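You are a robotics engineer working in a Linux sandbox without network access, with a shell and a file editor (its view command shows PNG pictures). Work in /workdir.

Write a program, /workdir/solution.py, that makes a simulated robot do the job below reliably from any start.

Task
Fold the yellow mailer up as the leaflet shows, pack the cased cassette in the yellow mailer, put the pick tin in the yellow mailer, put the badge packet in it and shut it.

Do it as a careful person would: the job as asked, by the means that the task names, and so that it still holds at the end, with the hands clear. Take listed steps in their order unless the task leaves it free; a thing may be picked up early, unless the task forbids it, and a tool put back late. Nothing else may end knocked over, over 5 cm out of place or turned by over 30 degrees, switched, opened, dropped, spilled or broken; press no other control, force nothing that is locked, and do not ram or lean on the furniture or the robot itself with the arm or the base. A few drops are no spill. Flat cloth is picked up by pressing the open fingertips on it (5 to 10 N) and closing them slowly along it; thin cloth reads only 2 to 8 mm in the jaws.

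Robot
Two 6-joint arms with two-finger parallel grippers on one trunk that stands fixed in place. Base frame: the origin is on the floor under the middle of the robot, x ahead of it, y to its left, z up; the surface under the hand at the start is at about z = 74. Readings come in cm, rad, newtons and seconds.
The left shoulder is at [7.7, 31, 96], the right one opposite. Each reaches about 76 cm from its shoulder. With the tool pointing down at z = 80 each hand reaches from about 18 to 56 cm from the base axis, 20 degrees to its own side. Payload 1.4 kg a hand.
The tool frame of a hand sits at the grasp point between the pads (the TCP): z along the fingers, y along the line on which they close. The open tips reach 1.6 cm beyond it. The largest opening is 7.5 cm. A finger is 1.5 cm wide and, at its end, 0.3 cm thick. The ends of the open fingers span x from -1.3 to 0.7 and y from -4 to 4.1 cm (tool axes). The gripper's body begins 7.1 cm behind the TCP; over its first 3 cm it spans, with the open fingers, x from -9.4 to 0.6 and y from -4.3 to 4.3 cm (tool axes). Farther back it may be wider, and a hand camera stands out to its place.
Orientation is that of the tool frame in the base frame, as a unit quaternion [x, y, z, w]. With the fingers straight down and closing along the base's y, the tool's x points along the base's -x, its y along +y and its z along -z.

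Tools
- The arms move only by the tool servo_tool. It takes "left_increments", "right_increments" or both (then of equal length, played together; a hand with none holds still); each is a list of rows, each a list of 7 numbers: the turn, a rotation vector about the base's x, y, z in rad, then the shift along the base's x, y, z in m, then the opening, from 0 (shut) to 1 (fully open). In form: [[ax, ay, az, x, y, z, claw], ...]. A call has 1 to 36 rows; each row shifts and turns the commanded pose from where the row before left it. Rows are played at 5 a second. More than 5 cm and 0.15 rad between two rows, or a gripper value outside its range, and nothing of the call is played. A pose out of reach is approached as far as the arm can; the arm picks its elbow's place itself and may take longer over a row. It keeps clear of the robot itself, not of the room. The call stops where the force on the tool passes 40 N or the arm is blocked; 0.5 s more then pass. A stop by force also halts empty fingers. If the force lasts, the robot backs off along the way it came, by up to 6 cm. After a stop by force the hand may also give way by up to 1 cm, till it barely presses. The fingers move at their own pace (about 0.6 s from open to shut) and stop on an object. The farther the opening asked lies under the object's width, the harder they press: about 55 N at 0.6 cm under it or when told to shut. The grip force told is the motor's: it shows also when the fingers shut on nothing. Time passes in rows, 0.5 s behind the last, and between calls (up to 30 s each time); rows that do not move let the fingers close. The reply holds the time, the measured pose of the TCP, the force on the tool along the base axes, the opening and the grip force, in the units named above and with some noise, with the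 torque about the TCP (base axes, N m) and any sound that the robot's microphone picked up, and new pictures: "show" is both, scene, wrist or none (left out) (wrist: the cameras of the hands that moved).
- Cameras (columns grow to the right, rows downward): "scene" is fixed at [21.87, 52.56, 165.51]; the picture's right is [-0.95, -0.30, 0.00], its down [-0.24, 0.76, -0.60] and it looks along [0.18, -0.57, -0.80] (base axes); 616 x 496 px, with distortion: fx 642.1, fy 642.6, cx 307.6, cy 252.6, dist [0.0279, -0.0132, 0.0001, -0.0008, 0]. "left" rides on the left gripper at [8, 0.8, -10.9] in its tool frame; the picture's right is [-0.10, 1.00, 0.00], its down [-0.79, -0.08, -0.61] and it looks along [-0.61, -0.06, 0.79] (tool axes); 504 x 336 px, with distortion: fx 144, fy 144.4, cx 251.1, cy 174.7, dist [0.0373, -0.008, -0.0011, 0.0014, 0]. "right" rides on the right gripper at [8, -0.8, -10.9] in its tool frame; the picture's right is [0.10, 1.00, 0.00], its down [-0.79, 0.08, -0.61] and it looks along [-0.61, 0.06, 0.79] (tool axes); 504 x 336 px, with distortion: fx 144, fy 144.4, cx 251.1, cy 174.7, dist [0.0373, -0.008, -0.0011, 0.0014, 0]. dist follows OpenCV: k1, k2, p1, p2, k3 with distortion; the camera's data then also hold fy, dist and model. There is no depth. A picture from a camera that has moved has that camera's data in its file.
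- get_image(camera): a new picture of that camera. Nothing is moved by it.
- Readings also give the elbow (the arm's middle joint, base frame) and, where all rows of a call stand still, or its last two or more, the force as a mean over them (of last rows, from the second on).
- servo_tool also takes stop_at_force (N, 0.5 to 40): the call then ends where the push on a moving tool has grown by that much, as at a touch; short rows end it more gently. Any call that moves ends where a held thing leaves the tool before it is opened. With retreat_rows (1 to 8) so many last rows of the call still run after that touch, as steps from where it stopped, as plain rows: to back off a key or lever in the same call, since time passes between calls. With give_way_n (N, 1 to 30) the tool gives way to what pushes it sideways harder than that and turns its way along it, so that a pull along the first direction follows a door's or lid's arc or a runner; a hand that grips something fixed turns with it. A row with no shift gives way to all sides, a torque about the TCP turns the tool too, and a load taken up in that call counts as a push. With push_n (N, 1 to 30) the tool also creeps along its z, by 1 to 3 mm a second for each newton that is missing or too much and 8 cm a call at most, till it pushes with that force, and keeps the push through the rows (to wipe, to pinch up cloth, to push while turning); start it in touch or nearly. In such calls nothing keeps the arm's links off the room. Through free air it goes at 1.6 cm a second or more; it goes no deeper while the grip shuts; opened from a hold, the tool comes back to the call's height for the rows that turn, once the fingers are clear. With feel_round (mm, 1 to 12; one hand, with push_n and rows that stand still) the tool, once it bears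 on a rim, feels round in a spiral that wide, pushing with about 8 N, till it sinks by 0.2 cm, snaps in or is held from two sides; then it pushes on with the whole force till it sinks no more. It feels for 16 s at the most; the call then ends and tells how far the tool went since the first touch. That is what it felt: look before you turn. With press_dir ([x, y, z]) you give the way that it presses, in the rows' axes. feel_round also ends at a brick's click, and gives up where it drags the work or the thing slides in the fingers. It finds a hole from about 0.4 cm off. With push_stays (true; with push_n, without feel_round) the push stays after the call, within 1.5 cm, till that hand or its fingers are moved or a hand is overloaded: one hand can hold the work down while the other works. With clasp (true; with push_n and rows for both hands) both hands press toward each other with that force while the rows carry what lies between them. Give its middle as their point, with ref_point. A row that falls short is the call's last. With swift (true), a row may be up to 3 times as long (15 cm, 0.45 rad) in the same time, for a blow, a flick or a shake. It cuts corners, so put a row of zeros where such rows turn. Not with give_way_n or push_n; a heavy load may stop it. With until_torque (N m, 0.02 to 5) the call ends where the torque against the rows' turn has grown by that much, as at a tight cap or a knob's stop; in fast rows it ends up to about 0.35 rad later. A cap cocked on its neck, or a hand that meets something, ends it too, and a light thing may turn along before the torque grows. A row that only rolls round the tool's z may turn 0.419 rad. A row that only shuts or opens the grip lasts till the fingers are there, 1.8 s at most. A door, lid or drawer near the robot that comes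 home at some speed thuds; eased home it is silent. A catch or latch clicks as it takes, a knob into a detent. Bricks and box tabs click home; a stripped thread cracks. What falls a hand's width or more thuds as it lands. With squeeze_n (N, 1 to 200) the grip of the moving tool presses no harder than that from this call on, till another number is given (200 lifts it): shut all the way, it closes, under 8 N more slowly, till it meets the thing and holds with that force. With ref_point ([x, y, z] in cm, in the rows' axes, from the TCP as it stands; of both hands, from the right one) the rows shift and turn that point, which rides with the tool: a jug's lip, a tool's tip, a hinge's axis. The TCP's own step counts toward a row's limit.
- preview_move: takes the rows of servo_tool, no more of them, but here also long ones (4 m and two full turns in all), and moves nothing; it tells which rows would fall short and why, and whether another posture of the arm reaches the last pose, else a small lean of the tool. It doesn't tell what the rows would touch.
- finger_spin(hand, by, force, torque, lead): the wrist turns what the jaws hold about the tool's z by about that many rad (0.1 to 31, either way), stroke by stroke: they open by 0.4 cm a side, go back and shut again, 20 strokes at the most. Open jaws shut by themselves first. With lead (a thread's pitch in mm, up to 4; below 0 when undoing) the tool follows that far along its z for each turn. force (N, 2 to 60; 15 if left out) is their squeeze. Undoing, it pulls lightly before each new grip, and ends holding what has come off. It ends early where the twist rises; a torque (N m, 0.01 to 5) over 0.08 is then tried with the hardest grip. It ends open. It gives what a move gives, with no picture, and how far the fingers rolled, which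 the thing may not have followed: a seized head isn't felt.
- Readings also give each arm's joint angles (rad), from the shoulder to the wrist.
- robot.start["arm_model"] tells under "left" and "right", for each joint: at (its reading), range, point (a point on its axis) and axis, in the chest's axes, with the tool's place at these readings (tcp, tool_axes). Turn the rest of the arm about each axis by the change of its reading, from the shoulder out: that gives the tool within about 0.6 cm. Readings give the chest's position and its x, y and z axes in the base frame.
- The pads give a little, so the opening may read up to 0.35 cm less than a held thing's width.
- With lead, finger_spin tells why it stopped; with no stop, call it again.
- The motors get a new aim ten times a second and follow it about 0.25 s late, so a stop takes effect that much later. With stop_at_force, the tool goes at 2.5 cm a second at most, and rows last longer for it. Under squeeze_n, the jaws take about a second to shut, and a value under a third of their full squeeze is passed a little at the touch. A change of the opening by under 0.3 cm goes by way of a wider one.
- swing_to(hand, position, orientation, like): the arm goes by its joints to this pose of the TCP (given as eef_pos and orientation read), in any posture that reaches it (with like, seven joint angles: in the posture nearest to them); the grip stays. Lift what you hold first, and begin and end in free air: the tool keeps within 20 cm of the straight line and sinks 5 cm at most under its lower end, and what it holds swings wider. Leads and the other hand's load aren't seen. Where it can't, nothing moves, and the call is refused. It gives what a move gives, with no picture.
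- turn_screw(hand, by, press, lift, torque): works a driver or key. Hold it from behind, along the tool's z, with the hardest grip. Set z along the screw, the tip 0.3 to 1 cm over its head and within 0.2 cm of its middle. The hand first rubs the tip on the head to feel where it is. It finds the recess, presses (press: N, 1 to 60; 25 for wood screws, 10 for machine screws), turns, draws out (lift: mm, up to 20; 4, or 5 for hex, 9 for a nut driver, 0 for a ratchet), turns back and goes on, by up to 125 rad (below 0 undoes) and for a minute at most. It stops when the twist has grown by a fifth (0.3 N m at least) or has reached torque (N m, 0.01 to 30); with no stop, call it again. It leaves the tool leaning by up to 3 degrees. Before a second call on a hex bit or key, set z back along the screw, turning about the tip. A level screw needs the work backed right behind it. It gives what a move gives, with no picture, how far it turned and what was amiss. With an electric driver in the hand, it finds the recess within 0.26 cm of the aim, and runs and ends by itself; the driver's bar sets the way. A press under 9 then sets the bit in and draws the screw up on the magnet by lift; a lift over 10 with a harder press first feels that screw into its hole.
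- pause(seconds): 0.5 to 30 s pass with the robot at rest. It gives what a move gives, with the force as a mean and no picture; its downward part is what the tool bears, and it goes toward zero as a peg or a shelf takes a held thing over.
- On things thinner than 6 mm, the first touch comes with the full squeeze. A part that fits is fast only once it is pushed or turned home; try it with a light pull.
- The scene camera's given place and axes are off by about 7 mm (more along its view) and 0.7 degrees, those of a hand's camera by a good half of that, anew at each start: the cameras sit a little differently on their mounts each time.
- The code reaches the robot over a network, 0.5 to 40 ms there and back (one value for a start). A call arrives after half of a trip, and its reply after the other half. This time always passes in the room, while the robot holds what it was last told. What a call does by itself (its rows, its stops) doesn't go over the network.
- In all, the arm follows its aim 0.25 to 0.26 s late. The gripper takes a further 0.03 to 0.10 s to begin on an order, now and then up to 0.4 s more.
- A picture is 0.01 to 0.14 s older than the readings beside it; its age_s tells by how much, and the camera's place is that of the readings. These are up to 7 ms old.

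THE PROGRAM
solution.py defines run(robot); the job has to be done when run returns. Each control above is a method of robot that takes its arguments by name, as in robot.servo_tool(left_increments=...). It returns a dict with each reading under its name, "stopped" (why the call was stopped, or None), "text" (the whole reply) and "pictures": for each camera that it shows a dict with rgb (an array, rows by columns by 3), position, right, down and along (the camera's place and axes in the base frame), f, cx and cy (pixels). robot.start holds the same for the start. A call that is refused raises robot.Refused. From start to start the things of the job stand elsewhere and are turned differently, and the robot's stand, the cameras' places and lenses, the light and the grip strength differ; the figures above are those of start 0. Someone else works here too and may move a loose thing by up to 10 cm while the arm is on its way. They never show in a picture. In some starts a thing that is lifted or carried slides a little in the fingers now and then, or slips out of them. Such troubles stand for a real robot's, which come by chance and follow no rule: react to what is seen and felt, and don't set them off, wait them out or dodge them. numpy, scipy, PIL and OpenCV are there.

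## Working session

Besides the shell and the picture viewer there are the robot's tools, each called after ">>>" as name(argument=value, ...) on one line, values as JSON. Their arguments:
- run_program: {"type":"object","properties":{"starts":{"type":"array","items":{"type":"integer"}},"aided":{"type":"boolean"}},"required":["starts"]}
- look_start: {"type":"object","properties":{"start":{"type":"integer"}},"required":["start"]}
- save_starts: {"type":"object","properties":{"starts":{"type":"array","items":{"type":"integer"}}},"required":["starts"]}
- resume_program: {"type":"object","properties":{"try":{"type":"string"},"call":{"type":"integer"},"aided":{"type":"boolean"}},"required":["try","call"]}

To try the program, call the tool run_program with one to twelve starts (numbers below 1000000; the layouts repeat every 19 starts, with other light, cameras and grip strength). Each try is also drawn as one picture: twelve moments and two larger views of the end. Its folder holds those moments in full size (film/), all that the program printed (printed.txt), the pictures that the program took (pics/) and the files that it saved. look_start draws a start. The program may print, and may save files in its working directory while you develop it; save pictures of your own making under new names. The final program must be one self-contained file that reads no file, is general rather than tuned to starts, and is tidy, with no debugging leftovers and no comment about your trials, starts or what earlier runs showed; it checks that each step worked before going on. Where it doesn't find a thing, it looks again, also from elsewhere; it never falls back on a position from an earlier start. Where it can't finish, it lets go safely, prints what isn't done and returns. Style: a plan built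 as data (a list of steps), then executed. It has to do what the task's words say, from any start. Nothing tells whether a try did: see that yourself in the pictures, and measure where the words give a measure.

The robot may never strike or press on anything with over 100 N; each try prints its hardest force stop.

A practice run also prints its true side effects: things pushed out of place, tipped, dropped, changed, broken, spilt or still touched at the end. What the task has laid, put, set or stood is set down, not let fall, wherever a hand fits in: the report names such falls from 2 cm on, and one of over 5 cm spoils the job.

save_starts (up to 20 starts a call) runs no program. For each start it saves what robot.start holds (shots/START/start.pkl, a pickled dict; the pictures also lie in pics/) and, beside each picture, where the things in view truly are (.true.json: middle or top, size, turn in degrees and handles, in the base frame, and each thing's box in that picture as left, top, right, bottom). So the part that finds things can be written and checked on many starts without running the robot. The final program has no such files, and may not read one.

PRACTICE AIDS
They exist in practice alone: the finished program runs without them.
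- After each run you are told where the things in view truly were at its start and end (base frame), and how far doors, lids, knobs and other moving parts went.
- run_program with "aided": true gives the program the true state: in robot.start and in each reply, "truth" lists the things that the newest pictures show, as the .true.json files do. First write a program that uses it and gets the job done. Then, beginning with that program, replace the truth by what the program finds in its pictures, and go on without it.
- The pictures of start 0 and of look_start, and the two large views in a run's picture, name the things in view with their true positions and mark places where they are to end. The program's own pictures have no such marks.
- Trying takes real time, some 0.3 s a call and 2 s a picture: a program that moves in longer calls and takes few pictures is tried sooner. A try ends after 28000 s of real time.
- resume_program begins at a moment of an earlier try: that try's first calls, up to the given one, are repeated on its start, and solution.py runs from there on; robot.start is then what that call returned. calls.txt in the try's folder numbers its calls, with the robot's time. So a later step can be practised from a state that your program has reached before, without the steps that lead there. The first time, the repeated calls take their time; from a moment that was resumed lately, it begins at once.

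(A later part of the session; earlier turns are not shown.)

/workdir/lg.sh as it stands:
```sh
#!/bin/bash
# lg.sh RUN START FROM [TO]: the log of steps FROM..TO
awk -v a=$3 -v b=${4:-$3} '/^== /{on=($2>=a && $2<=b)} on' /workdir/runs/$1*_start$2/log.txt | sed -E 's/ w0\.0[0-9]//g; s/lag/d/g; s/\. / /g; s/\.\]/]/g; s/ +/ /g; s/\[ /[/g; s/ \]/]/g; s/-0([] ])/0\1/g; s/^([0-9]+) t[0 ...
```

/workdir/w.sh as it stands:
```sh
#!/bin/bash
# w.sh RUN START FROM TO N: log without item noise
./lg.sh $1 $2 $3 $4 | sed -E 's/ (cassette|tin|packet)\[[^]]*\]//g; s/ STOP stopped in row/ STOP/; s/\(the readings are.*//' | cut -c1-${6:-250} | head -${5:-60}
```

```bash
cd /workdir; ./w.sh 085 142 22 22 14 330; echo; ./lg.sh 085 142 22 22 | grep -o '!left hand.*' | head -2; echo; for s in 135 137 141 142 143 147 149 151 152 153; do echo "-- $s $(./w.sh 085 $s 22 22 300 400 | grep -E 'LOOK' | sed -n 2p | grep -oE 'M\[[^]]*\]')"; ./w.sh 085 $s 22 22 300 400 | grep -E "llw=|rlw=" | sed -n 2,3p | sed -E 's/ w0\.[0-9]+//g; s/F\[[^]]*\]//g' | cut -c1-250; done
```

```text
== 22 fold the lid's wings in call 462 t 632
 LOOK43 pics..162 ok 0.85/893 0.4s M[40.7 -1.5 73.7 -91.2] err[-0.3 -0.2 -0.2] 
466 1981 R[16.8 6.7 18.6] d[0 -0.1 -0.2] F[0 -3 -1] w4.97 L[-16.7 6.9 18.5] d[-0.1 -0.1 -0.1] F[0 -2 0] w4.95
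 LOOK44 pics..165 ok 0.89/695 0.4s M[40.6 -1.5 73.9 -91.1] err[-0.4 -0.2 -0.1] 
470 1983 R[13.3 7.6 15.3] d[-0.1 -0.2 -0.4] F[0 3 1] w4.97 L[-13.4 7.6 15.2] d[0.1 0 -0.3] F[0 0 1] w4.95
471 1984 R[13.2 7 15.2] d[0 -0.2 -0.2] F[-1 -3 0] w0.21 L[-13.4 6.8 15.1] d[0.1 0 -0.1] F[0 -2 0] w0.19 | rlw=8 llw=8
472 1987 R[7.9 0.6 14.4] d[-0.2 -0.4 -0.7] F[1 2 3] w0.21 L[-7.8 0.8 14.4] d[0.1 -0.7 -0.8] F[-1 -1 0] w0.19 | rlw=93 lid=14 llw=94 !left hand out of reach, row 15 (row 15: the arm would meet the other arm; short by 0.8 cm 
 LOOK45 pics..168 ok 0.76/800 1.5s M[41 -1.5 74 -93.3] err[-0.3 -0.3 -0.3] lid=15(14) rlw=91(93) llw=92(94)
476 1998 R[7.9 0 13.9] d[-0.2 -2.2 -3.7] F[0 3 5] w0.21 L[-7.6 -0.3 13.9] d[0.4 -2.4 -4.1] F[0 0 1] w0.19 !left hand out of reach, row 2 (row 2: the arm would meet the other arm; short by 0.3 cm an
# Trouble (fold the lid's wings in): the arms fell short with the left hand.
477 2140>2128 R[7.9 -0.1 13.6] d[0 0.1 0.3] F[0 2 1] w1.01 !right hand out of reach, row 1 (row 1: the arm would meet the other arm; short by 1.4 cm a
478 2140>2128 L[-8 1.5 17.3] d[0.5 -2.3 -3.9] F[-1 -2 0] w3.05 | rlw=51 lid=4 llw=53 tuck=41
479 2132>1055 R[22.7 -6 16.2] d[0.2 0.4 0.8] F[0 -2 -1] w4.00 L[-19.5 -6.3 20.7] d[0.6 -2.3 -3.8] F[1 -1 -1] w4.02
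480 271>2238 R[22.9 -5.7 16.8] d[0 0 0.1] F[0 -2 -1] w4.00

!left hand out of reach, row 15 (row 15: the arm would meet the other arm; short by 0.8 cm 
!left hand out of reach, row 2 (row 2: the arm would meet the other arm; short by 0.3 cm an

-- 135 M[40.5 -1.2 73.8 -90.5]
500 1987 R[7.7 0.2 13.8] d[0.1 0.1 -0.1]  L[-7.8 0.5 14.1] d[0 -0.2 -0.4]  | rlw=92 llw=96 lid=17
 LOOK45 pics..178 ok 0.73/716 1.4s M[40.7 -1 74 -92.3] err[-0.1 -0.6 -0.3] lid=17(17) rlw=93(92) llw=98(96)
-- 137 M[40.9 -1.3 73.9 -90.5]
537 1987 R[7.6 0.1 14] d[0.1 0.1 -0.3]  L[-7.7 0.3 14.1] d[0 -0.1 -0.4]  | rlw=92 lid=17 llw=96
 LOOK47 pics..181 ok 0.73/747 1.4s M[41.1 -1.1 74.1 -92.2] err[-1.2 0.3 -0.2] lid=17(17) rlw=92(92) llw=97(96)
-- 141 M[40.6 -1.3 73.9 -90.9]
530 1987 R[7.9 0.3 14] d[-0.1 -0.1 -0.3]  L[-7.7 0.2 14.1] d[0 0 -0.4]  | llw=95 rlw=93 lid=18
 LOOK53 pics..197 ok 0.76/762 1.5s M[40.5 -1.1 74 -92.1] err[-1 0.2 0.9] lid=17(18) rlw=91(93) llw=95(95)
-- 142 M[40.6 -1.5 73.9 -91.1]
472 1987 R[7.9 0.6 14.4] d[-0.2 -0.4 -0.7]  L[-7.8 0.8 14.4] d[0.1 -0.7 -0.8]  | rlw=93 lid=14 llw=94 !left hand out of reach, row 15 (row 15: the arm would meet the other arm; short by 0.8 cm 
 LOOK45 pics..168 ok 0.76/800 1.5s M[41 -1.5 74 -93.3] err[-0.3 -0.3 -0.3] lid=15(14) rlw=91(93) llw=92(94)
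-- 143 M[40.6 -1.3 73.7 -90.6]
560 1987 R[7.7 0.1 13.9] d[0 0.2 -0.3]  L[-7.7 0.3 14.1] d[-0.1 -0.1 -0.4]  | llw=96 lid=17 rlw=91
 LOOK55 pics..201 ok 0.66/669 1.7s M[39.6 -1 73.9 -92.5] err[-2.4 -0.3 -0.5] lid=19(17) rlw=92(91) llw=100(96)
-- 147 M[40.8 -1.3 73.9 -90.6]
524 1987 R[7.9 0.3 14] d[-0.2 -0.1 -0.2]  L[-7.8 0.5 14.4] d[0.2 -0.4 -0.8]  | rlw=95 llw=92 lid=16 M[41.4 -1.4 74.3 -90 1] !left hand out of reach, row 15 (row 15: the arm would meet the other arm; short by 0.6 cm 
 LOOK49 pics..192 ok 0.76/804 1.6s M[41.6 -1.5 74 -90.5] err[0.2 -0.1 -0.5] lid=16(16) rlw=93(95) llw=91(92)
-- 149 M[41.1 -1 73.9 -90.4]
481 1987 R[7.9 -0.1 13.8] d[-0.2 0.2 -0.1]  L[-7.6 0.6 14.2] d[-0.1 -0.5 -0.6]  | llw=95 lid=16 rlw=92 !left hand out of reach, row 15 (row 15: the arm would meet the other arm; short by 0.4 cm 
 LOOK48 pics..181 ok 0.77/833 1.4s M[41.4 -1 74.1 -92.5] err[-0.5 0.4 -0.5] lid=15(16) rlw=92(92) llw=94(95)
-- 151 M[40.7 -1.4 73.8 -91]
456 1987 R[7.7 0.5 14.1] d[0.1 -0.3 -0.4]  L[-7.7 0.7 14.3] d[0 -0.6 -0.6]  | llw=96 rlw=93 lid=16 !left hand out of reach, row 15 (row 15: the arm would meet the other arm; short by 0.3 cm 
 LOOK45 pics..168 ok 0.76/757 1.5s M[40.9 -1.2 74 -92.6] err[-0.2 0.3 0.4] lid=16(16) rlw=92(93) llw=97(96)
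-- 152 M[40.8 -1.3 73.9 -90.8]
496 1987 R[7.7 0.5 14.4] d[0.1 -0.3 -0.7]  L[-7.9 0.9 14.5] d[0.2 -0.7 -0.8]  | rlw=92 lid=15 llw=95 M[40.9 -1.3 74.2 -93 0] !left hand out of reach, row 15 (row 15: the arm would meet the other arm; short by 0.6 cm 
 LOOK45 pics..181 ok 0.71/830 1.5s M[41.4 -1 74.1 -93.5] err[0.5 0.3 -0.5] lid=14(15) rlw=92(92) llw=94(95)
-- 153 M[40.8 -1.4 73.9 -91]
480 1987 R[7.8 0.6 14.5] d[-0.2 -0.4 -0.9]  L[-8.1 1.3 14.5] d[0.5 -1.2 -1]  | rlw=88 llw=96 lid=13 M[40.9 -1 74.2 -95 0] !left hand out of reach, row 15 (row 15: the arm would meet the other arm; short by 0.4 cm 
 LOOK47 pics..174 ok 0.70/780 1.8s M[40.8 -0.6 74 -95.2] err[-0.1 0.4 -0.2] lid=13(13) rwt=90(81) riw=90(98) rlw=88(88) llw=95(96)
```

```bash
cd /workdir; ls; wc -l dev/*.py; cat dev/h_fold.py
```

```text
__pycache__
cal.pkl
cal0.py
cal1.py
cal2.pkl
cal2.py
cal3.py
cal4.py
d1.txt
d2.txt
dev
dr.sh
dry.py
ds.py
e1.py
e2.py
ed.py
fit0.py
kp.py
last.sh
lg.sh
mk.sh
mont.py
o1.txt
o2.txt
off.py
pics
reach.py
rl.py
runs
shots
solution.py
st.py
start0
t1.py
t10.py
t11.py
t12.py
t13.py
t14.py
t2.py
t20.py
t21.py
t22.py
t23.py
t24.py
t25.py
t26.py
t27.py
t3.py
t30.py
t31.py
t32.py
t33.py
t4.py
t40.py
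t41.py
t42.py
t43.py
t5.py
t50.py
t51.py
t52.py
t6.py
t60.py
t61.py
t62.py
t63.py
t64.py
t7.py
t8.py
t9.py
tmpl.py
util.py
v
v.png
vt.py
w.sh
   181 dev/a_kin.py
   138 dev/b_move.py
    52 dev/c_model.py
   331 dev/d_sight.py
   166 dev/e_items.py
   187 dev/f_job.py
   444 dev/g_items.py
   578 dev/h_fold.py
    96 dev/i_plan.py
    30 dev/x0.py
    21 dev/x1.py
    47 dev/x10.py
    74 dev/x11.py
    25 dev/x12.py
   109 dev/x13.py
   107 dev/x14.py
   112 dev/x15.py
   204 dev/x16.py
   210 dev/x17.py
   213 dev/x17_ok.py
    22 dev/x2.py
    21 dev/x3.py
    23 dev/x4.py
    47 dev/x5.py
    38 dev/x6.py
    26 dev/x7.py
    20 dev/x8.py
    40 dev/x9.py
     1 dev/x_cal.py
   111 dev/x_common.py
   138 dev/x_dev.py
    23 dev/x_prev.py
     1 dev/x_state.py
  3836 total


# ---------------------------------------------------------------- steps: folding up the tray

def springs_back_to(angle):
    """Where a fold comes to rest after it has been bent this far."""
    return 0.55 * (angle - 11)


def near_place(job):
    return squared(max(35, job.room.near + 6), job.middle)


def fold_back_ear(job, side):
    """One hand holds the blank; a finger of the other works the ear's edge up, slips under it and lays it right over."""
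    sign, helper, ear = SIDES[side], OTHER[side], f"{side} back ear"

    def finger(x, z, lean=62):
        return put((sign * x, 9.5, z), attitude(90, lean, 90 + sign * 90), -sign * 2.17), 3.75

    def arc(radius, angle):
        x, _, z = spot("right back ear", {"right back ear": angle}, 9 + radius, 0)
        return finger(x, z, max(52, 62 - angle / 10))

    job.move({side: [finger(17, 12, 40)], helper: [(leaning(-sign * 8, 2, 12, 25), 4)]})
    job.hold_down(helper, -sign * 3.5, 9.5, lean=10, opening=4, depth=3.8)
    job.go(side, finger(16.5, 4))
    for _ in range(4):
        job.expect(ear, job.folds[ear], 0, 60)
        job.look()
        job.go(side, finger(16, 2), finger(15.8, -0.6), step=1)
        job.go(side, finger(12.6, -0.5), step=0.5)
        if job.folds[ear] > 9:
            break
        job.go(side, *[arc(3.6 + angle / 80, angle) for angle in range(10, 61, 10)], step=0.8)
        job.go(side, finger(16.5, 4), step=1.5)
    else:
        raise Trouble(f"the finger does not get under the {ear}")
    job.expect(ear, 90, 0, 120)
    job.go(side, *[arc(3.8, angle) for angle in (*range(10, 171, 16), 180, 190)], step=1.2)
    job.go(side, finger(6, 4, 52), finger(8, 8, 52), step=2)
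    job.rise(helper, 6)
    job.move({side: [finger(16, 13, 35)], helper: [(frame((-sign * 10, -4, 7)) @ job.aim(helper), 4)]})
    job.look()


def back_ear_stands(job, side):
    return job.folds[f"{side} back ear"] > 72


def hold_flap(job):
    job.hold_down("left", -16.5, -2, lean=25, opening=JAWS, depth=1.4)


def take_back_ear(job, least_lean=0):
    """Pinches the right back ear, the handle for the back wall; returns the tool's pose and its lean."""
    def at(lean):
        return put(spot("right back ear", job.folds, 12.5, 10.9, CARD / 2), attitude(90, lean, 90), depth=0.9)

    job.rise("right")
    lean = job.easiest("right", np.arange(least_lean, 40, 5), lambda lean: [at(lean), raised(at(lean), 7)])
    job.go("right", (raised(at(lean), 7), 3), rest=1)
    job.look()
    job.go("right", (raised(at(lean), 4), 3), (at(lean), 3), step=1.5)
    job.pinch("right", 0.1, 0.6)
    if job.folds["base"] < 5:
        return at(lean), lean
    wall = job.folds["back wall"]
    angles = np.linspace(wall - job.folds["base"], wall + 3, 5)
    job.go("right", *[(with_back_wall(job, at(lean), angle), 0) for angle in angles], step=1.5)
    job.folds["base"] = 0
    hold_flap(job)
    leave_back_ear(job)
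    return take_back_ear(job, least_lean)


def leave_back_ear(job):
    job.grip("right", 3, rest=1)
    job.go("right", (raised(backed(job.aim("right"), 4), 3), 3), step=2)


def with_back_wall(job, tool, angle, opened=0):
    """Where a tool that holds the right back ear gets to as the wall is turned to an angle and the ear is opened."""
    ear = "right back ear"
    return placement(ear, {"back wall": angle, ear: job.folds[ear] - opened}) @ invert(placement(ear, job.folds)) @ tool


def forward_place(job, x, wall):
    """A place near this x from which the lid, raised with the back wall, stays short of what stands behind."""
    x = max(x + max(0, job.middle) / 2, job.room.near + 10.5)
    return squared(min(x, job.room.far(job.middle) - 32 + 0.27 * wall), job.middle)


def crease_back_wall(job, rest, forward):
    """Bends the back wall up so that it stays at an angle; takes the mailer forward unless that needs another go."""
    tool, lean = take_back_ear(job)
    job.rise("left")
    start = job.folds["back wall"]
    top = min(11 + (rest + 6) / 0.55, start + 62 - lean)
    end = max(start, springs_back_to(top))
    place = forward_place(job, forward, end) if forward and (end > rest + 1 or start > rest - 4) else near_place(job)
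    job.expect("back wall", start, 0, 70)
    # The table's friction helps the bend when the mailer is pulled, and twists the ear out of line when it is pushed.
    pulled = place[0, 3] < job.mailer.pose[0, 3]
    job.go("right", *[(job.towards(place, share * pulled) @ with_back_wall(job, tool, start + share * (top - start)), 0)
                      for share in np.linspace(0, 1, 9)[1:]], step=1.5, rest=15)
    job.go("right", *[(job.towards(place, pulled) @ with_back_wall(job, tool, angle), 0)
                      for angle in np.linspace(top, end + 5, 5)[1:]], step=1.5)
    job.go("right", (job.towards(place) @ with_back_wall(job, tool, end + 2), 0), step=1.5)
    job.mailer.pose, job.folds["back wall"] = place, end
    if end < 40:
        hold_flap(job)
    leave_back_ear(job)
    job.look(1.5)


def back_wall_stays(job, rest, forward):
    behind = forward and forward_place(job, forward, rest)[0, 3] - job.mailer.pose[0, 3] > 2.5
    return job.folds["back wall"] > rest - 4 and not behind


def crease_front_wall(job):
    """The left hand holds the front wall down while the right tips the rest of the blank up."""
    def thumb(z, x=-7):
        return put((x, -7.6, z), turn(X, 15) @ attitude(0, 20, 0)), 0

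    def tipped(angle):
        return about(np.array([0, -5.9, CARD / 2]), X, angle) @ tool, 0

    tool, _ = take_back_ear(job)
    job.rise("left")
    job.go("left", thumb(12, -10), thumb(8), thumb(1.5))
    job.go("left", thumb(-1.8), step=0.7)
    top = job.easiest("right", range(60, 40, -4), lambda angle: [tipped(angle)[0]])
    job.expect("front wall", 22, 0, 50)
    job.go("right", *[tipped(angle) for angle in np.linspace(0, top, 9)[1:]], step=1.5, rest=10)
    job.go("right", *[tipped(angle) for angle in np.linspace(top, 24, 6)[1:]], step=2)
    job.go("left", thumb(3), thumb(12, -12))
    job.go("right", *[tipped(angle) for angle in (16, 8, 0)], step=2, rest=2)
    job.look(1.5)
    hold_flap(job)
    leave_back_ear(job)


def front_wall_is_creased(job):
    return job.folds["front wall"] > 15


def stand_front_wall(job):
    """The left hand pinches the front wall's edge and bends it far over, so that it springs back to upright."""
    def hand(angle, tilt, opening, along=5.5, inward=CARD / 2, slant=45, outer=False, sink=0.0):
        axes = np.c_[np.cross(Z, heading(90 - slant)), Z, heading(90 - slant)]
        rotation = placement("front wall", {"front wall": tilt})[:3, :3] @ axes
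        point = spot("front wall", {"front wall": angle}, -5, -5.9 - along, inward) - sink * Z
        return put(point, rotation, -opening / 2 * outer), opening

    def under():
        start = job.folds["front wall"]
        return hand(start, max(55, start), 4, 5.8, -0.9, outer=True)[0]

    job.move({"right": [(leaning(14, 0, 14, 20), 3)], "left": [(put((-12, -10, 13), attitude(45, 20, 45)), 4)]})
    job.go("left", (backed(under(), 5), 4), step=3, rest=1)
    job.expect("front wall", job.folds["front wall"], 0, 100)
    job.look()
    start = job.folds["front wall"]
    job.expect("front wall", start, 0, 120)
    job.go("left", (backed(under(), 4), 4), (under(), 4), step=1)
    first = max(60, start)
    job.go("left", hand(max(40, start), max(58, start), 2.5, inward=0, outer=True), hand(first, first, 0, sink=0.8),
           step=0.7, rest=2)
    job.check_hold("left", 0.1, 0.6)
    place = near_place(job)
    job.go("left", *[(job.towards(place, min(1, (angle - first) / (115 - first))) @ hand(angle, angle, 0, sink=0.2 + angle / 150)[0], 0)
                     for angle in np.linspace(first, 126, 8)[1:]], step=1.5)
    job.mailer.pose, job.folds["front wall"] = place, 122
    job.expect("front wall", 122, 90, 140)
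    job.look(1.5)
    job.hold_down("right", 4.6, 3, lean=10, opening=1.5, depth=3.6)
    job.expect("front wall", 86, 30, 120)
    job.go("left", hand(140, 120, 2.4, 6.2, 0, outer=True), hand(152, 108, 3.3, 6.4, 0, 40, True),
           hand(166, 96, 3.8, 6.4, 0, 38, True), step=1)
    job.go("left", hand(180, 94, 3.8, 6.6, 0, 38, True), step=0.7)
    job.hands.wait(12)
    off = hand(80, 90, 3.8, 6.2, -0.7, 38, True)[0]
    job.go("left", *[hand(angle, 90, 3.8, 6.2, 0, 38, True) for angle in range(165, 89, -15)], (off, 3.8),
           (backed(off, 5), 3.8), step=1.5)
    for side in SIDES:
        job.expect(f"{side} front ear", -10, -30, 20)
    job.stand_by("left")
    job.look()


def front_wall_stands(job):
    return job.folds["front wall"] > 74


def fold_front_ear(job, side):
    """One hand holds the blank; the other pinches the ear from above and turns it right round."""
    sign, ear = SIDES[side], f"{side} front ear"

    def hand(angle, turned=None, wall=None):
        folds = {**job.folds, "front wall": wall or job.folds["front wall"]}
        rotation = placement(ear, {**folds, ear: turned or angle})[:3, :3] @ np.c_[-sign * X, sign * Z, Y]
        return put(spot(ear, {**folds, ear: angle}, sign * 12.9, -10.7, CARD / 2), rotation)

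    job.hold_down(OTHER[side], -sign * 16.5, 0, lean=0, opening=JAWS, depth=2.0)
    job.rise(side)
    first = max(28, job.folds[ear])
    job.go(side, (backed(hand(job.folds[ear], first), 7), 4), rest=1)
    job.look()
    start = job.folds[ear]
    job.expect(ear, 90, -20, 130)
    job.go(side, (backed(hand(start, first), 5), 4), (hand(start, first), 4), step=1.5)
    job.go(side, (hand(first), 0), step=0.7, rest=2)
    job.check_hold(side, 0.1, 0.6)
    job.go(side, *[(hand(angle), 0) for angle in np.linspace(first, 168, 13)[1:]], step=1, rest=15)
    # An ear on a wall that leans outward would prop the side wall's top up, so the wall is left leaning inward.
    job.go(side, *[(hand(angle), 0) for angle in range(150, 89, -12)], (hand(90, wall=97), 0), step=1, rest=2)
    job.grip(side, 3, rest=1)
    job.go(side, (raised(job.aim(side), 8), 3), step=2)
    job.folds["front wall"] = 86
    job.look()


def front_ear_stands(job, side):
    return 75 < job.folds[f"{side} front ear"] < 110


def hold_back_wall_up(job):
    """The right hand holds the wall upright by its ear, leant and turned out to leave room for the left one."""
    if job.folds["base"] < 5 and job.folds["left outer wall"] < 15:
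        hold_flap(job)
    tool, _ = take_back_ear(job, np.clip(job.folds["back wall"] - 36, 0, 30))
    job.rise("left", 9)
    start, place = job.folds["back wall"], near_place(job)
    job.go("right", *[(job.towards(place, share) @ with_back_wall(job, tool, start + share * (95 - start), 9 * share), 0)
                      for share in np.linspace(0, 1, 7)[1:]], step=1.5, rest=5)
    job.mailer.pose = place
    job.expect("back wall", 92, 32, 104)
    job.look(2)
    if job.folds["back wall"] < 84:
        raise Trouble("the back wall did not come up")


def take_side_wall(job, side, y=2.5, z=4.0, lean=45):
    """Pinches a finished side wall; returns the tool's pose."""
    x = SIDES[side] * 8.95
    job.go(side, (leaning(x, y - 2, 11, lean), 3.4), step=3)
    job.go(side, (leaning(x, y, z, lean), 3.4), step=1.5)
    job.pinch(side, 0.6, 1.4)
    return leaning(x, y, z, lean)


def wall_hand(side, x, z, lean, opening):
    """A hand at a side wall with the inner face of its outer finger at a point, leant toward the box."""
    sign = SIDES[side]
    return put((sign * x, 0.5, z), turn(Y, sign * lean) @ attitude(90, 30, 90), sign * opening / 2), opening


def lift_side_wall(job, side, held):
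    """The other hand rolls the box, so that a finger gets under the long flap and stands it up."""
    sign, helper = SIDES[side], OTHER[side]

    def under(outer, bend, along):
        folds = {"right outer wall": outer, "right wall top": bend, "right inner wall": bend}
        return wall_hand(side, *spot("right inner wall", folds, 17.32 + along, 0)[::2], min(55, 38 + outer / 2.5), 0)

    rolled = about(np.array([-sign * 9.32, 0, 0]), Y, -sign * 9) @ held
    job.move({helper: [(rolled, 0)], side: [wall_hand(side, 26.5, 9, 25, 0)]}, step=2)
    job.go(side, wall_hand(side, 26, 1.3, 32, 0), wall_hand(side, 24, 1.2, 40, 0), wall_hand(side, 21.8, 1.4, 46, 0), step=1.5)
    job.move({helper: [(held, 0)], side: [under(25, 4, 3.2)]}, step=1)
    job.go(side, *[under(angle, angle / 8, 2.8) for angle in (40, 55, 70, 85)], step=1.5)
    job.folds.update({f"{side} wall top": 6, f"{side} inner wall": 5})
    job.expect(f"{side} outer wall", 84, 0, 100)
    job.look()
    if job.folds[f"{side} outer wall"] < 65:
        raise Trouble(f"the {side} wall did not come up")


def over_wall(side, angle, radius, lean, opening, ahead=0.0):
    """A hand with a finger on the long flap as that is folded over the top of a side wall by an angle."""
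    x, _, z = np.array([9.32, 0, 7.46]) + turn(Y, -angle) @ [-ahead, 0, radius]
    return wall_hand(side, x, z, lean, opening)


def catching_path(side):
    """The way of a hand onto a side wall that has been rolled before and has sprung half open."""
    return [wall_hand(side, *place, 6.4) for place in ((19, 15, 40), (14, 12, 52), (12, 9.5, 55), (7, 10, 45))]


def curling_path(side):
    return [over_wall(side, *values) for values in
            ((70, 4.1, 28, 6.4, 0.5), (95, 4.5, 14, 6.4, 0.5), (120, 5.0, 0, 5.8, 0.4), (138, 5.8, -10, 5.6, 0.3))]


def curl_side_wall(job, side, held):
    """One finger rolls the long flap inward and down while the other stays outside the wall."""
    if job.folds[f"{side} wall top"] + job.folds[f"{side} inner wall"] < 45:
        lift_side_wall(job, side, held)
        path = [over_wall(side, *values) for values in ((10, 3.4, 55, 3), (20, 3.5, 52, 5.5), (45, 3.8, 42, 6.2, 0.4))]
    else:
        first, *path = catching_path(side)
        job.go(side, first)
    job.go(side, *path, step=1.2)
    job.go(side, *curling_path(side), step=1)
    job.folds.update({f"{side} outer wall": 90, f"{side} wall top": 95, f"{side} inner wall": 42})


def seat_side_wall(job, side):
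    """Squeezes the inner wall against the outer, then presses the wall down with the palm till its tabs click home."""
    def squeezing(opening):
        x, _, z = np.array([9.5, 0, 7.6]) + turn(Y, -15) @ [-opening, 0, -4.9]
        return wall_hand(side, x, z, -15, opening)

    def astride(z, opening, back=0.0):
        return leaning(SIDES[side] * 8.9, 0.5 - back, z, 33), opening

    clicks = job.hands.clicks
    job.go(side, squeezing(4.6), squeezing(1.6), step=0.5)
    for slack in (1.0, 0.85, 1.15):
        job.grip(side, 0, rest=3)
        job.go(side, astride(3, 0), step=0.5)
        job.check_hold(side, 0.6, 1.4)
        job.grip(side, slack, rest=3)
        for depth in np.arange(1, 6.1, 0.7):
            job.go(side, astride(-depth, slack, depth / 4), step=0.5)
            if job.hands.force(side)[2] > 25:
                break
        job.go(side, astride(2.5, slack), step=1)
        if job.hands.clicks > clicks:
            break
    else:
        job.go(side, *[*catching_path(side), *curling_path(side)][::-1], step=1.2)
        raise Trouble(f"the tabs of the {side} wall do not click home")
    job.go(side, astride(3, 2.5), step=1)
    for part in ("outer wall", "wall top", "inner wall", "front ear", "back ear"):
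        job.folds[f"{side} {part}"] = 90
        job.mailer.locked.add(f"{side} {part}")


def leave_side_wall(job, side):
    """Opens the fingers and draws them out, tipped away from the other hand."""
    sign = SIDES[side]
    tipped = about(np.array([sign * 8.95, 0, 6.5]), Y, sign * 14) @ job.aim(side)
    job.grip(side, 3.2, rest=1)
    job.go(side, (tipped, 3.2), (frame((sign * 1.5, -2, 7)) @ tipped, 3.2), step=2)
    job.stand_by(side)


def roll_wall(job, side):
    """Rolls a side wall in over the ears. The first needs the back wall held up, the second is held by the first."""
    if side == "left":
        hold_back_wall_up(job)
        curl_side_wall(job, side, about(np.array([0, 5.9, CARD / 2]), X, -4) @ job.aim("right"))
    else:
        curl_side_wall(job, side, take_side_wall(job, "left", z=4.2, lean=52))
        leave_side_wall(job, "left")
        job.look()
    seat_side_wall(job, side)
    leave_side_wall(job, side)
    if side == "left":
        leave_back_ear(job)
        job.stand_by("right")
    job.expect("back wall", 85, 30, 95)
    job.look(2)


def wall_is_rolled(job, side):
    return f"{side} inner wall" in job.mailer.locked and job.folds["back wall"] > 76


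def box_is_at(job, place):
    offset = gap(job.mailer.pose, place)
    return np.hypot(*offset[:2]) < 2.5 and abs(np.degrees(offset[5])) < 6


def take_box(job):
    """Pinches the box's left wall, clear of the lid's wing."""
    job.look(1.5)
    take_side_wall(job, "left", *((2.5, 3.5) if job.folds["lid"] < 8 else (-2.2, 5)))


def slide_box(job, place):
    job.go("left", (job.towards(place) @ job.aim("left"), 0), step=1.5, rest=2)
    job.mailer.pose = place


def move_box(job, place):
    take_box(job)
    slide_box(job, place)
    leave_side_wall(job, "left")
    job.look(1.5)


def place_box(job):
    job.middle = PACKING_PLACE[1, 3]
    move_box(job, PACKING_PLACE)
    job.packing = True


def box_is_placed(job):
    return box_is_at(job, PACKING_PLACE)


# ---------------------------------------------------------------- steps: shutting the lid

SHUTTING_PLACE = squared(41.5, -1)


def crease_tuck(job):
    """The left hand holds the box while the right pinches the tuck flap and bends it forward."""
    def hand(lid, tuck, opening, tilt=None):
        folds = {**job.folds, "lid": lid, "tuck": tuck}
        axes = np.c_[np.cross(Z, -heading(55)), Z, -heading(55)]
        rotation = placement("tuck", {**folds, "tuck": tilt or tuck})[:3, :3] @ axes
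        return put(spot("tuck", folds, 4, 28.95, CARD / 2), rotation), opening

    job.packing = False
    take_box(job)
    slide_box(job, squared(39, -3))
    job.look()
    lid, tuck = job.folds["lid"], job.folds["tuck"]
    job.expect("tuck", 46, 0, 70)
    job.go("right", (backed(hand(lid, tuck, 5, tuck + 15)[0], 5.5), 5))
    job.go("right", hand(lid, tuck, 5, tuck + 12), step=1.5)
    job.go("right", hand(3, tuck + 6, 0), rest=2)
    job.check_hold("right", 0.1, 0.6)
    job.go("right", *[hand(3 - angle / 8.4, angle, 0) for angle in np.linspace(tuck + 6, 92, 7)[1:]], step=1.5)
    job.go("right", *[hand((48 - angle) / 6, angle, 0) for angle in (80, 65, 48)], step=1.5)
    job.go("right", hand(0, 48, 4), (backed(hand(0, 48, 4)[0], 5), 4), step=2)
    job.go("right", (leaning(20, -3, 22, 30), 4))
    slide_box(job, SHUTTING_PLACE)
    leave_side_wall(job, "left")
    job.look(1.5)


def tuck_is_creased(job):
    return job.folds["tuck"] > 35


def enter_wings(job):
    """Both hands pinch the lid's wings, fold them in and start them between the walls. One then presses the lid on."""
    def hand(side, wing, lid, tilt=0):
        sign, name = SIDES[side], f"{side} lid wing"
        if side in grips:
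            return placement(name, {**job.folds, "lid": lid, name: wing}) @ grips[side]
        wing = max(wing, start[name])
        fingers = -heading(90 - sign * 48)
        axes = np.c_[np.cross(sign * Z, fingers), sign * Z, fingers]
        rotation = placement(name, {**start, "lid": lid, name: max(wing, tilt)})[:3, :3] @ axes
        return put(spot(name, {**start, "lid": lid, name: wing}, sign * 13.3, 20.7, CARD / 2), rotation)

    def both(opening, *states, back=0, **options):
        job.move({side: [(backed(hand(side, *state), back), opening) for state in states] for side in SIDES}, **options)

    def way_off(side, lid):
        clear = backed(hand(side, 90, lid), 3.5)
        return [hand(side, 90, lid), clear, frame((SIDES[side] * 7, 0, 2)) @ clear @ frame(rotation=turn(Y, 15))]

    def leave_wing(side):
        job.go(side, *[(pose, 2.5) for pose in way_off(side, low)], step=2)
        job.stand_by(side)

    def on_tuck(lid, tuck, off=0.2):
        return put(spot("tuck", {**start, "lid": lid, "tuck": tuck}, 2.5, 27.75, -off), attitude(90, 15, 90)), 0

    def measure_wings():
        """Measures the wings, and notes where on them the hands have got hold."""
        job.expect("lid", half, half - 14, half + 10)
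        for side in SIDES:
            job.expect(f"{side} lid wing", 91, 60, 112)
        job.look()
        for side in SIDES:
            grips[side] = invert(placement(f"{side} lid wing", job.folds)) @ job.aim(side)
        return {side: job.folds[f"{side} lid wing"] for side in SIDES}

    job.look(1.5)
    if not box_is_at(job, SHUTTING_PLACE):
        move_box(job, SHUTTING_PLACE)
    start, grips = dict(job.folds), {}
    lid, half = start["lid"], max(start["lid"], 102 - start["back wall"])
    both(5, (0, lid, 18), back=5, rest=1)
    job.look()
    both(5, (0, lid, 14), step=1.5)
    both(0, (8, lid), rest=2)
    for side in SIDES:
        job.check_hold(side, 0.1, 0.6)
    both(0, *[(wing, lid) for wing in (15, 30, 45, 60, 72, 84)], (90, (lid + half) / 2), (95, half), step=1.5, rest=2)
    wings = measure_wings()
    for _ in range(2):
        if min(wings.values()) < 89:
            for side in sorted(SIDES, key=wings.get, reverse=True):
                poses = [hand(side, wing, job.folds["lid"]) for wing in (95, 92, 90)]
                free = next((pose for pose in poses if job.hands.gets_to(side, job.mailer.pose @ pose)), job.aim(side))
                job.go(side, (free, 0), step=1, rest=2)
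            wings = measure_wings()
    low = min(job.easiest(side, np.arange(120, 109, -2) - start["back wall"], lambda angle: way_off(side, angle))
              for side in SIDES)
    job.move({side: [(hand(side, min(95, wings[side] + 3), angle), 0) for angle in np.linspace(job.folds["lid"], low, 4)[1:]]
              for side in SIDES}, step=0.7, rest=2)
    job.folds["lid"] = low
    leave_wing("right")
    job.go("right", (leaning(18, -4, 24, 20), 0), on_tuck(low, start["tuck"], 4))
    job.go("right", on_tuck(low, start["tuck"] + 6), step=1)
    leave_wing("left")
    job.go("right", *[on_tuck(angle, 44 + angle / 4) for angle in np.linspace(low, 72, 9)[1:]], step=0.8, rest=5)
    job.go("right", (raised(job.aim("right"), 9), 0), step=1.5)
    job.stand_by()
    job.expect("lid", 42, 0, 70)
    job.expect("tuck", 45, 20, 80)
    for side in SIDES:
        job.expect(f"{side} lid wing", 86, 35, 95)
    job.look(1.5)


def wings_are_in(job):
    return job.folds["lid"] > 30 and all(job.folds[f"{side} lid wing"] > 72 for side in SIDES)


def fork_pose(y, z, lean, opening=JAWS, finger=1):
    """The right hand, opening toward the lid, with the tip of its front (1) or rear (-1) finger at a place."""
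    rotation = turn(X, lean) @ turn(Y, 20) @ attitude(180)
    return frame((0, y, z) - rotation @ [0.7, finger * opening / 2, 1.6], rotation)


def lift_lid(job):
    """Raises the lid by the edge of the tuck flap, till that flap can swing in over the front wall."""
    def under(lid, ahead=1.3):
        _, y, z = spot("tuck", {**job.folds, "lid": lid}, 0, 31.55)
        return fork_pose(y + ahead, z - 1.9, 42), JAWS

    lid = job.folds["lid"]
    job.go("right", (raised(under(lid, -2)[0], 10), JAWS), under(lid, -2), step=3)
    job.go("right", *[under(angle) for angle in np.linspace(lid, 36, 6)], under(36, -3), step=1)
    job.go("right", (raised(job.aim("right"), 7), JAWS))
    job.stand_by("right")
    job.expect("lid", 45, 10, 90)
    job.expect("tuck", 45, 20, 80)
    job.look(1.5)


def shut_lid(job):
    """The left hand backs the box. The right one forks the tuck flap, steers it behind the front wall and presses."""
    def prop(x, y, z):
        return put((x, y, z), attitude(0, 54, 0)), 5.5

    def fork(y, z, lean, opening=JAWS, finger=1, step=0.6):
        pose = fork_pose(y, z, lean, opening, finger)
        job.go("right", (frame(bias) @ pose, opening), step=step)
        reached = carry(invert(job.mailer.pose) @ job.hands.pose("right") @ invert(pose), (0, y, z))
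        bias[1:] = np.clip(bias + 0.7 * ((0, y, z) - reached), -2.5, 2.5)[1:]

    bias = np.zeros(3)
    job.look(1.5)
    if job.folds["lid"] + job.folds["back wall"] > 141:
        lift_lid(job)
    job.go("left", prop(-15, 9, 11), prop(-13, 11.2, 6), prop(3, 11.2, 5))
    job.go("left", prop(3, 9.2, 5), step=0.7)
    fork(-6, 21, 15, step=4)
    job.look(1.5)
    fork(-6, 15.8, 15, step=1)
    for y, z in ((-6.1, 14), (-5.5, 12.3), (-4.3, 11.2), (-4.1, 10.8)):
        fork(y, z, 18)
    for values in ((-4.1, 10.4, 22, 5.6), (-4.2, 9.4, 27, 5.3), (-4.4, 8.4, 32, 5.2), (-4.7, 8.3, 22, 5.3), (-5, 8.3, 12, 5.5)):
        fork(*values)
    bias[1] = 0
    for values in ((0.2, 9.3, 7, 6.3), (-0.2, 8.8, 2), (-0.6, 8, 0), (-0.6, 6.8, 0)):
        fork(*values, finger=-1)
    job.expect("lid", 95, 10, 100)
    job.expect("tuck", 84, 30, 100)
    job.go("right", (raised(job.aim("right"), 10), JAWS), step=1)
    job.go("left", prop(3, 11.2, 5), prop(-14, 11.2, 7))
    job.stand_by()
    job.look(1.5)


def lid_is_shut(job):
    return job.folds["lid"] + job.folds["back wall"] > 172
```

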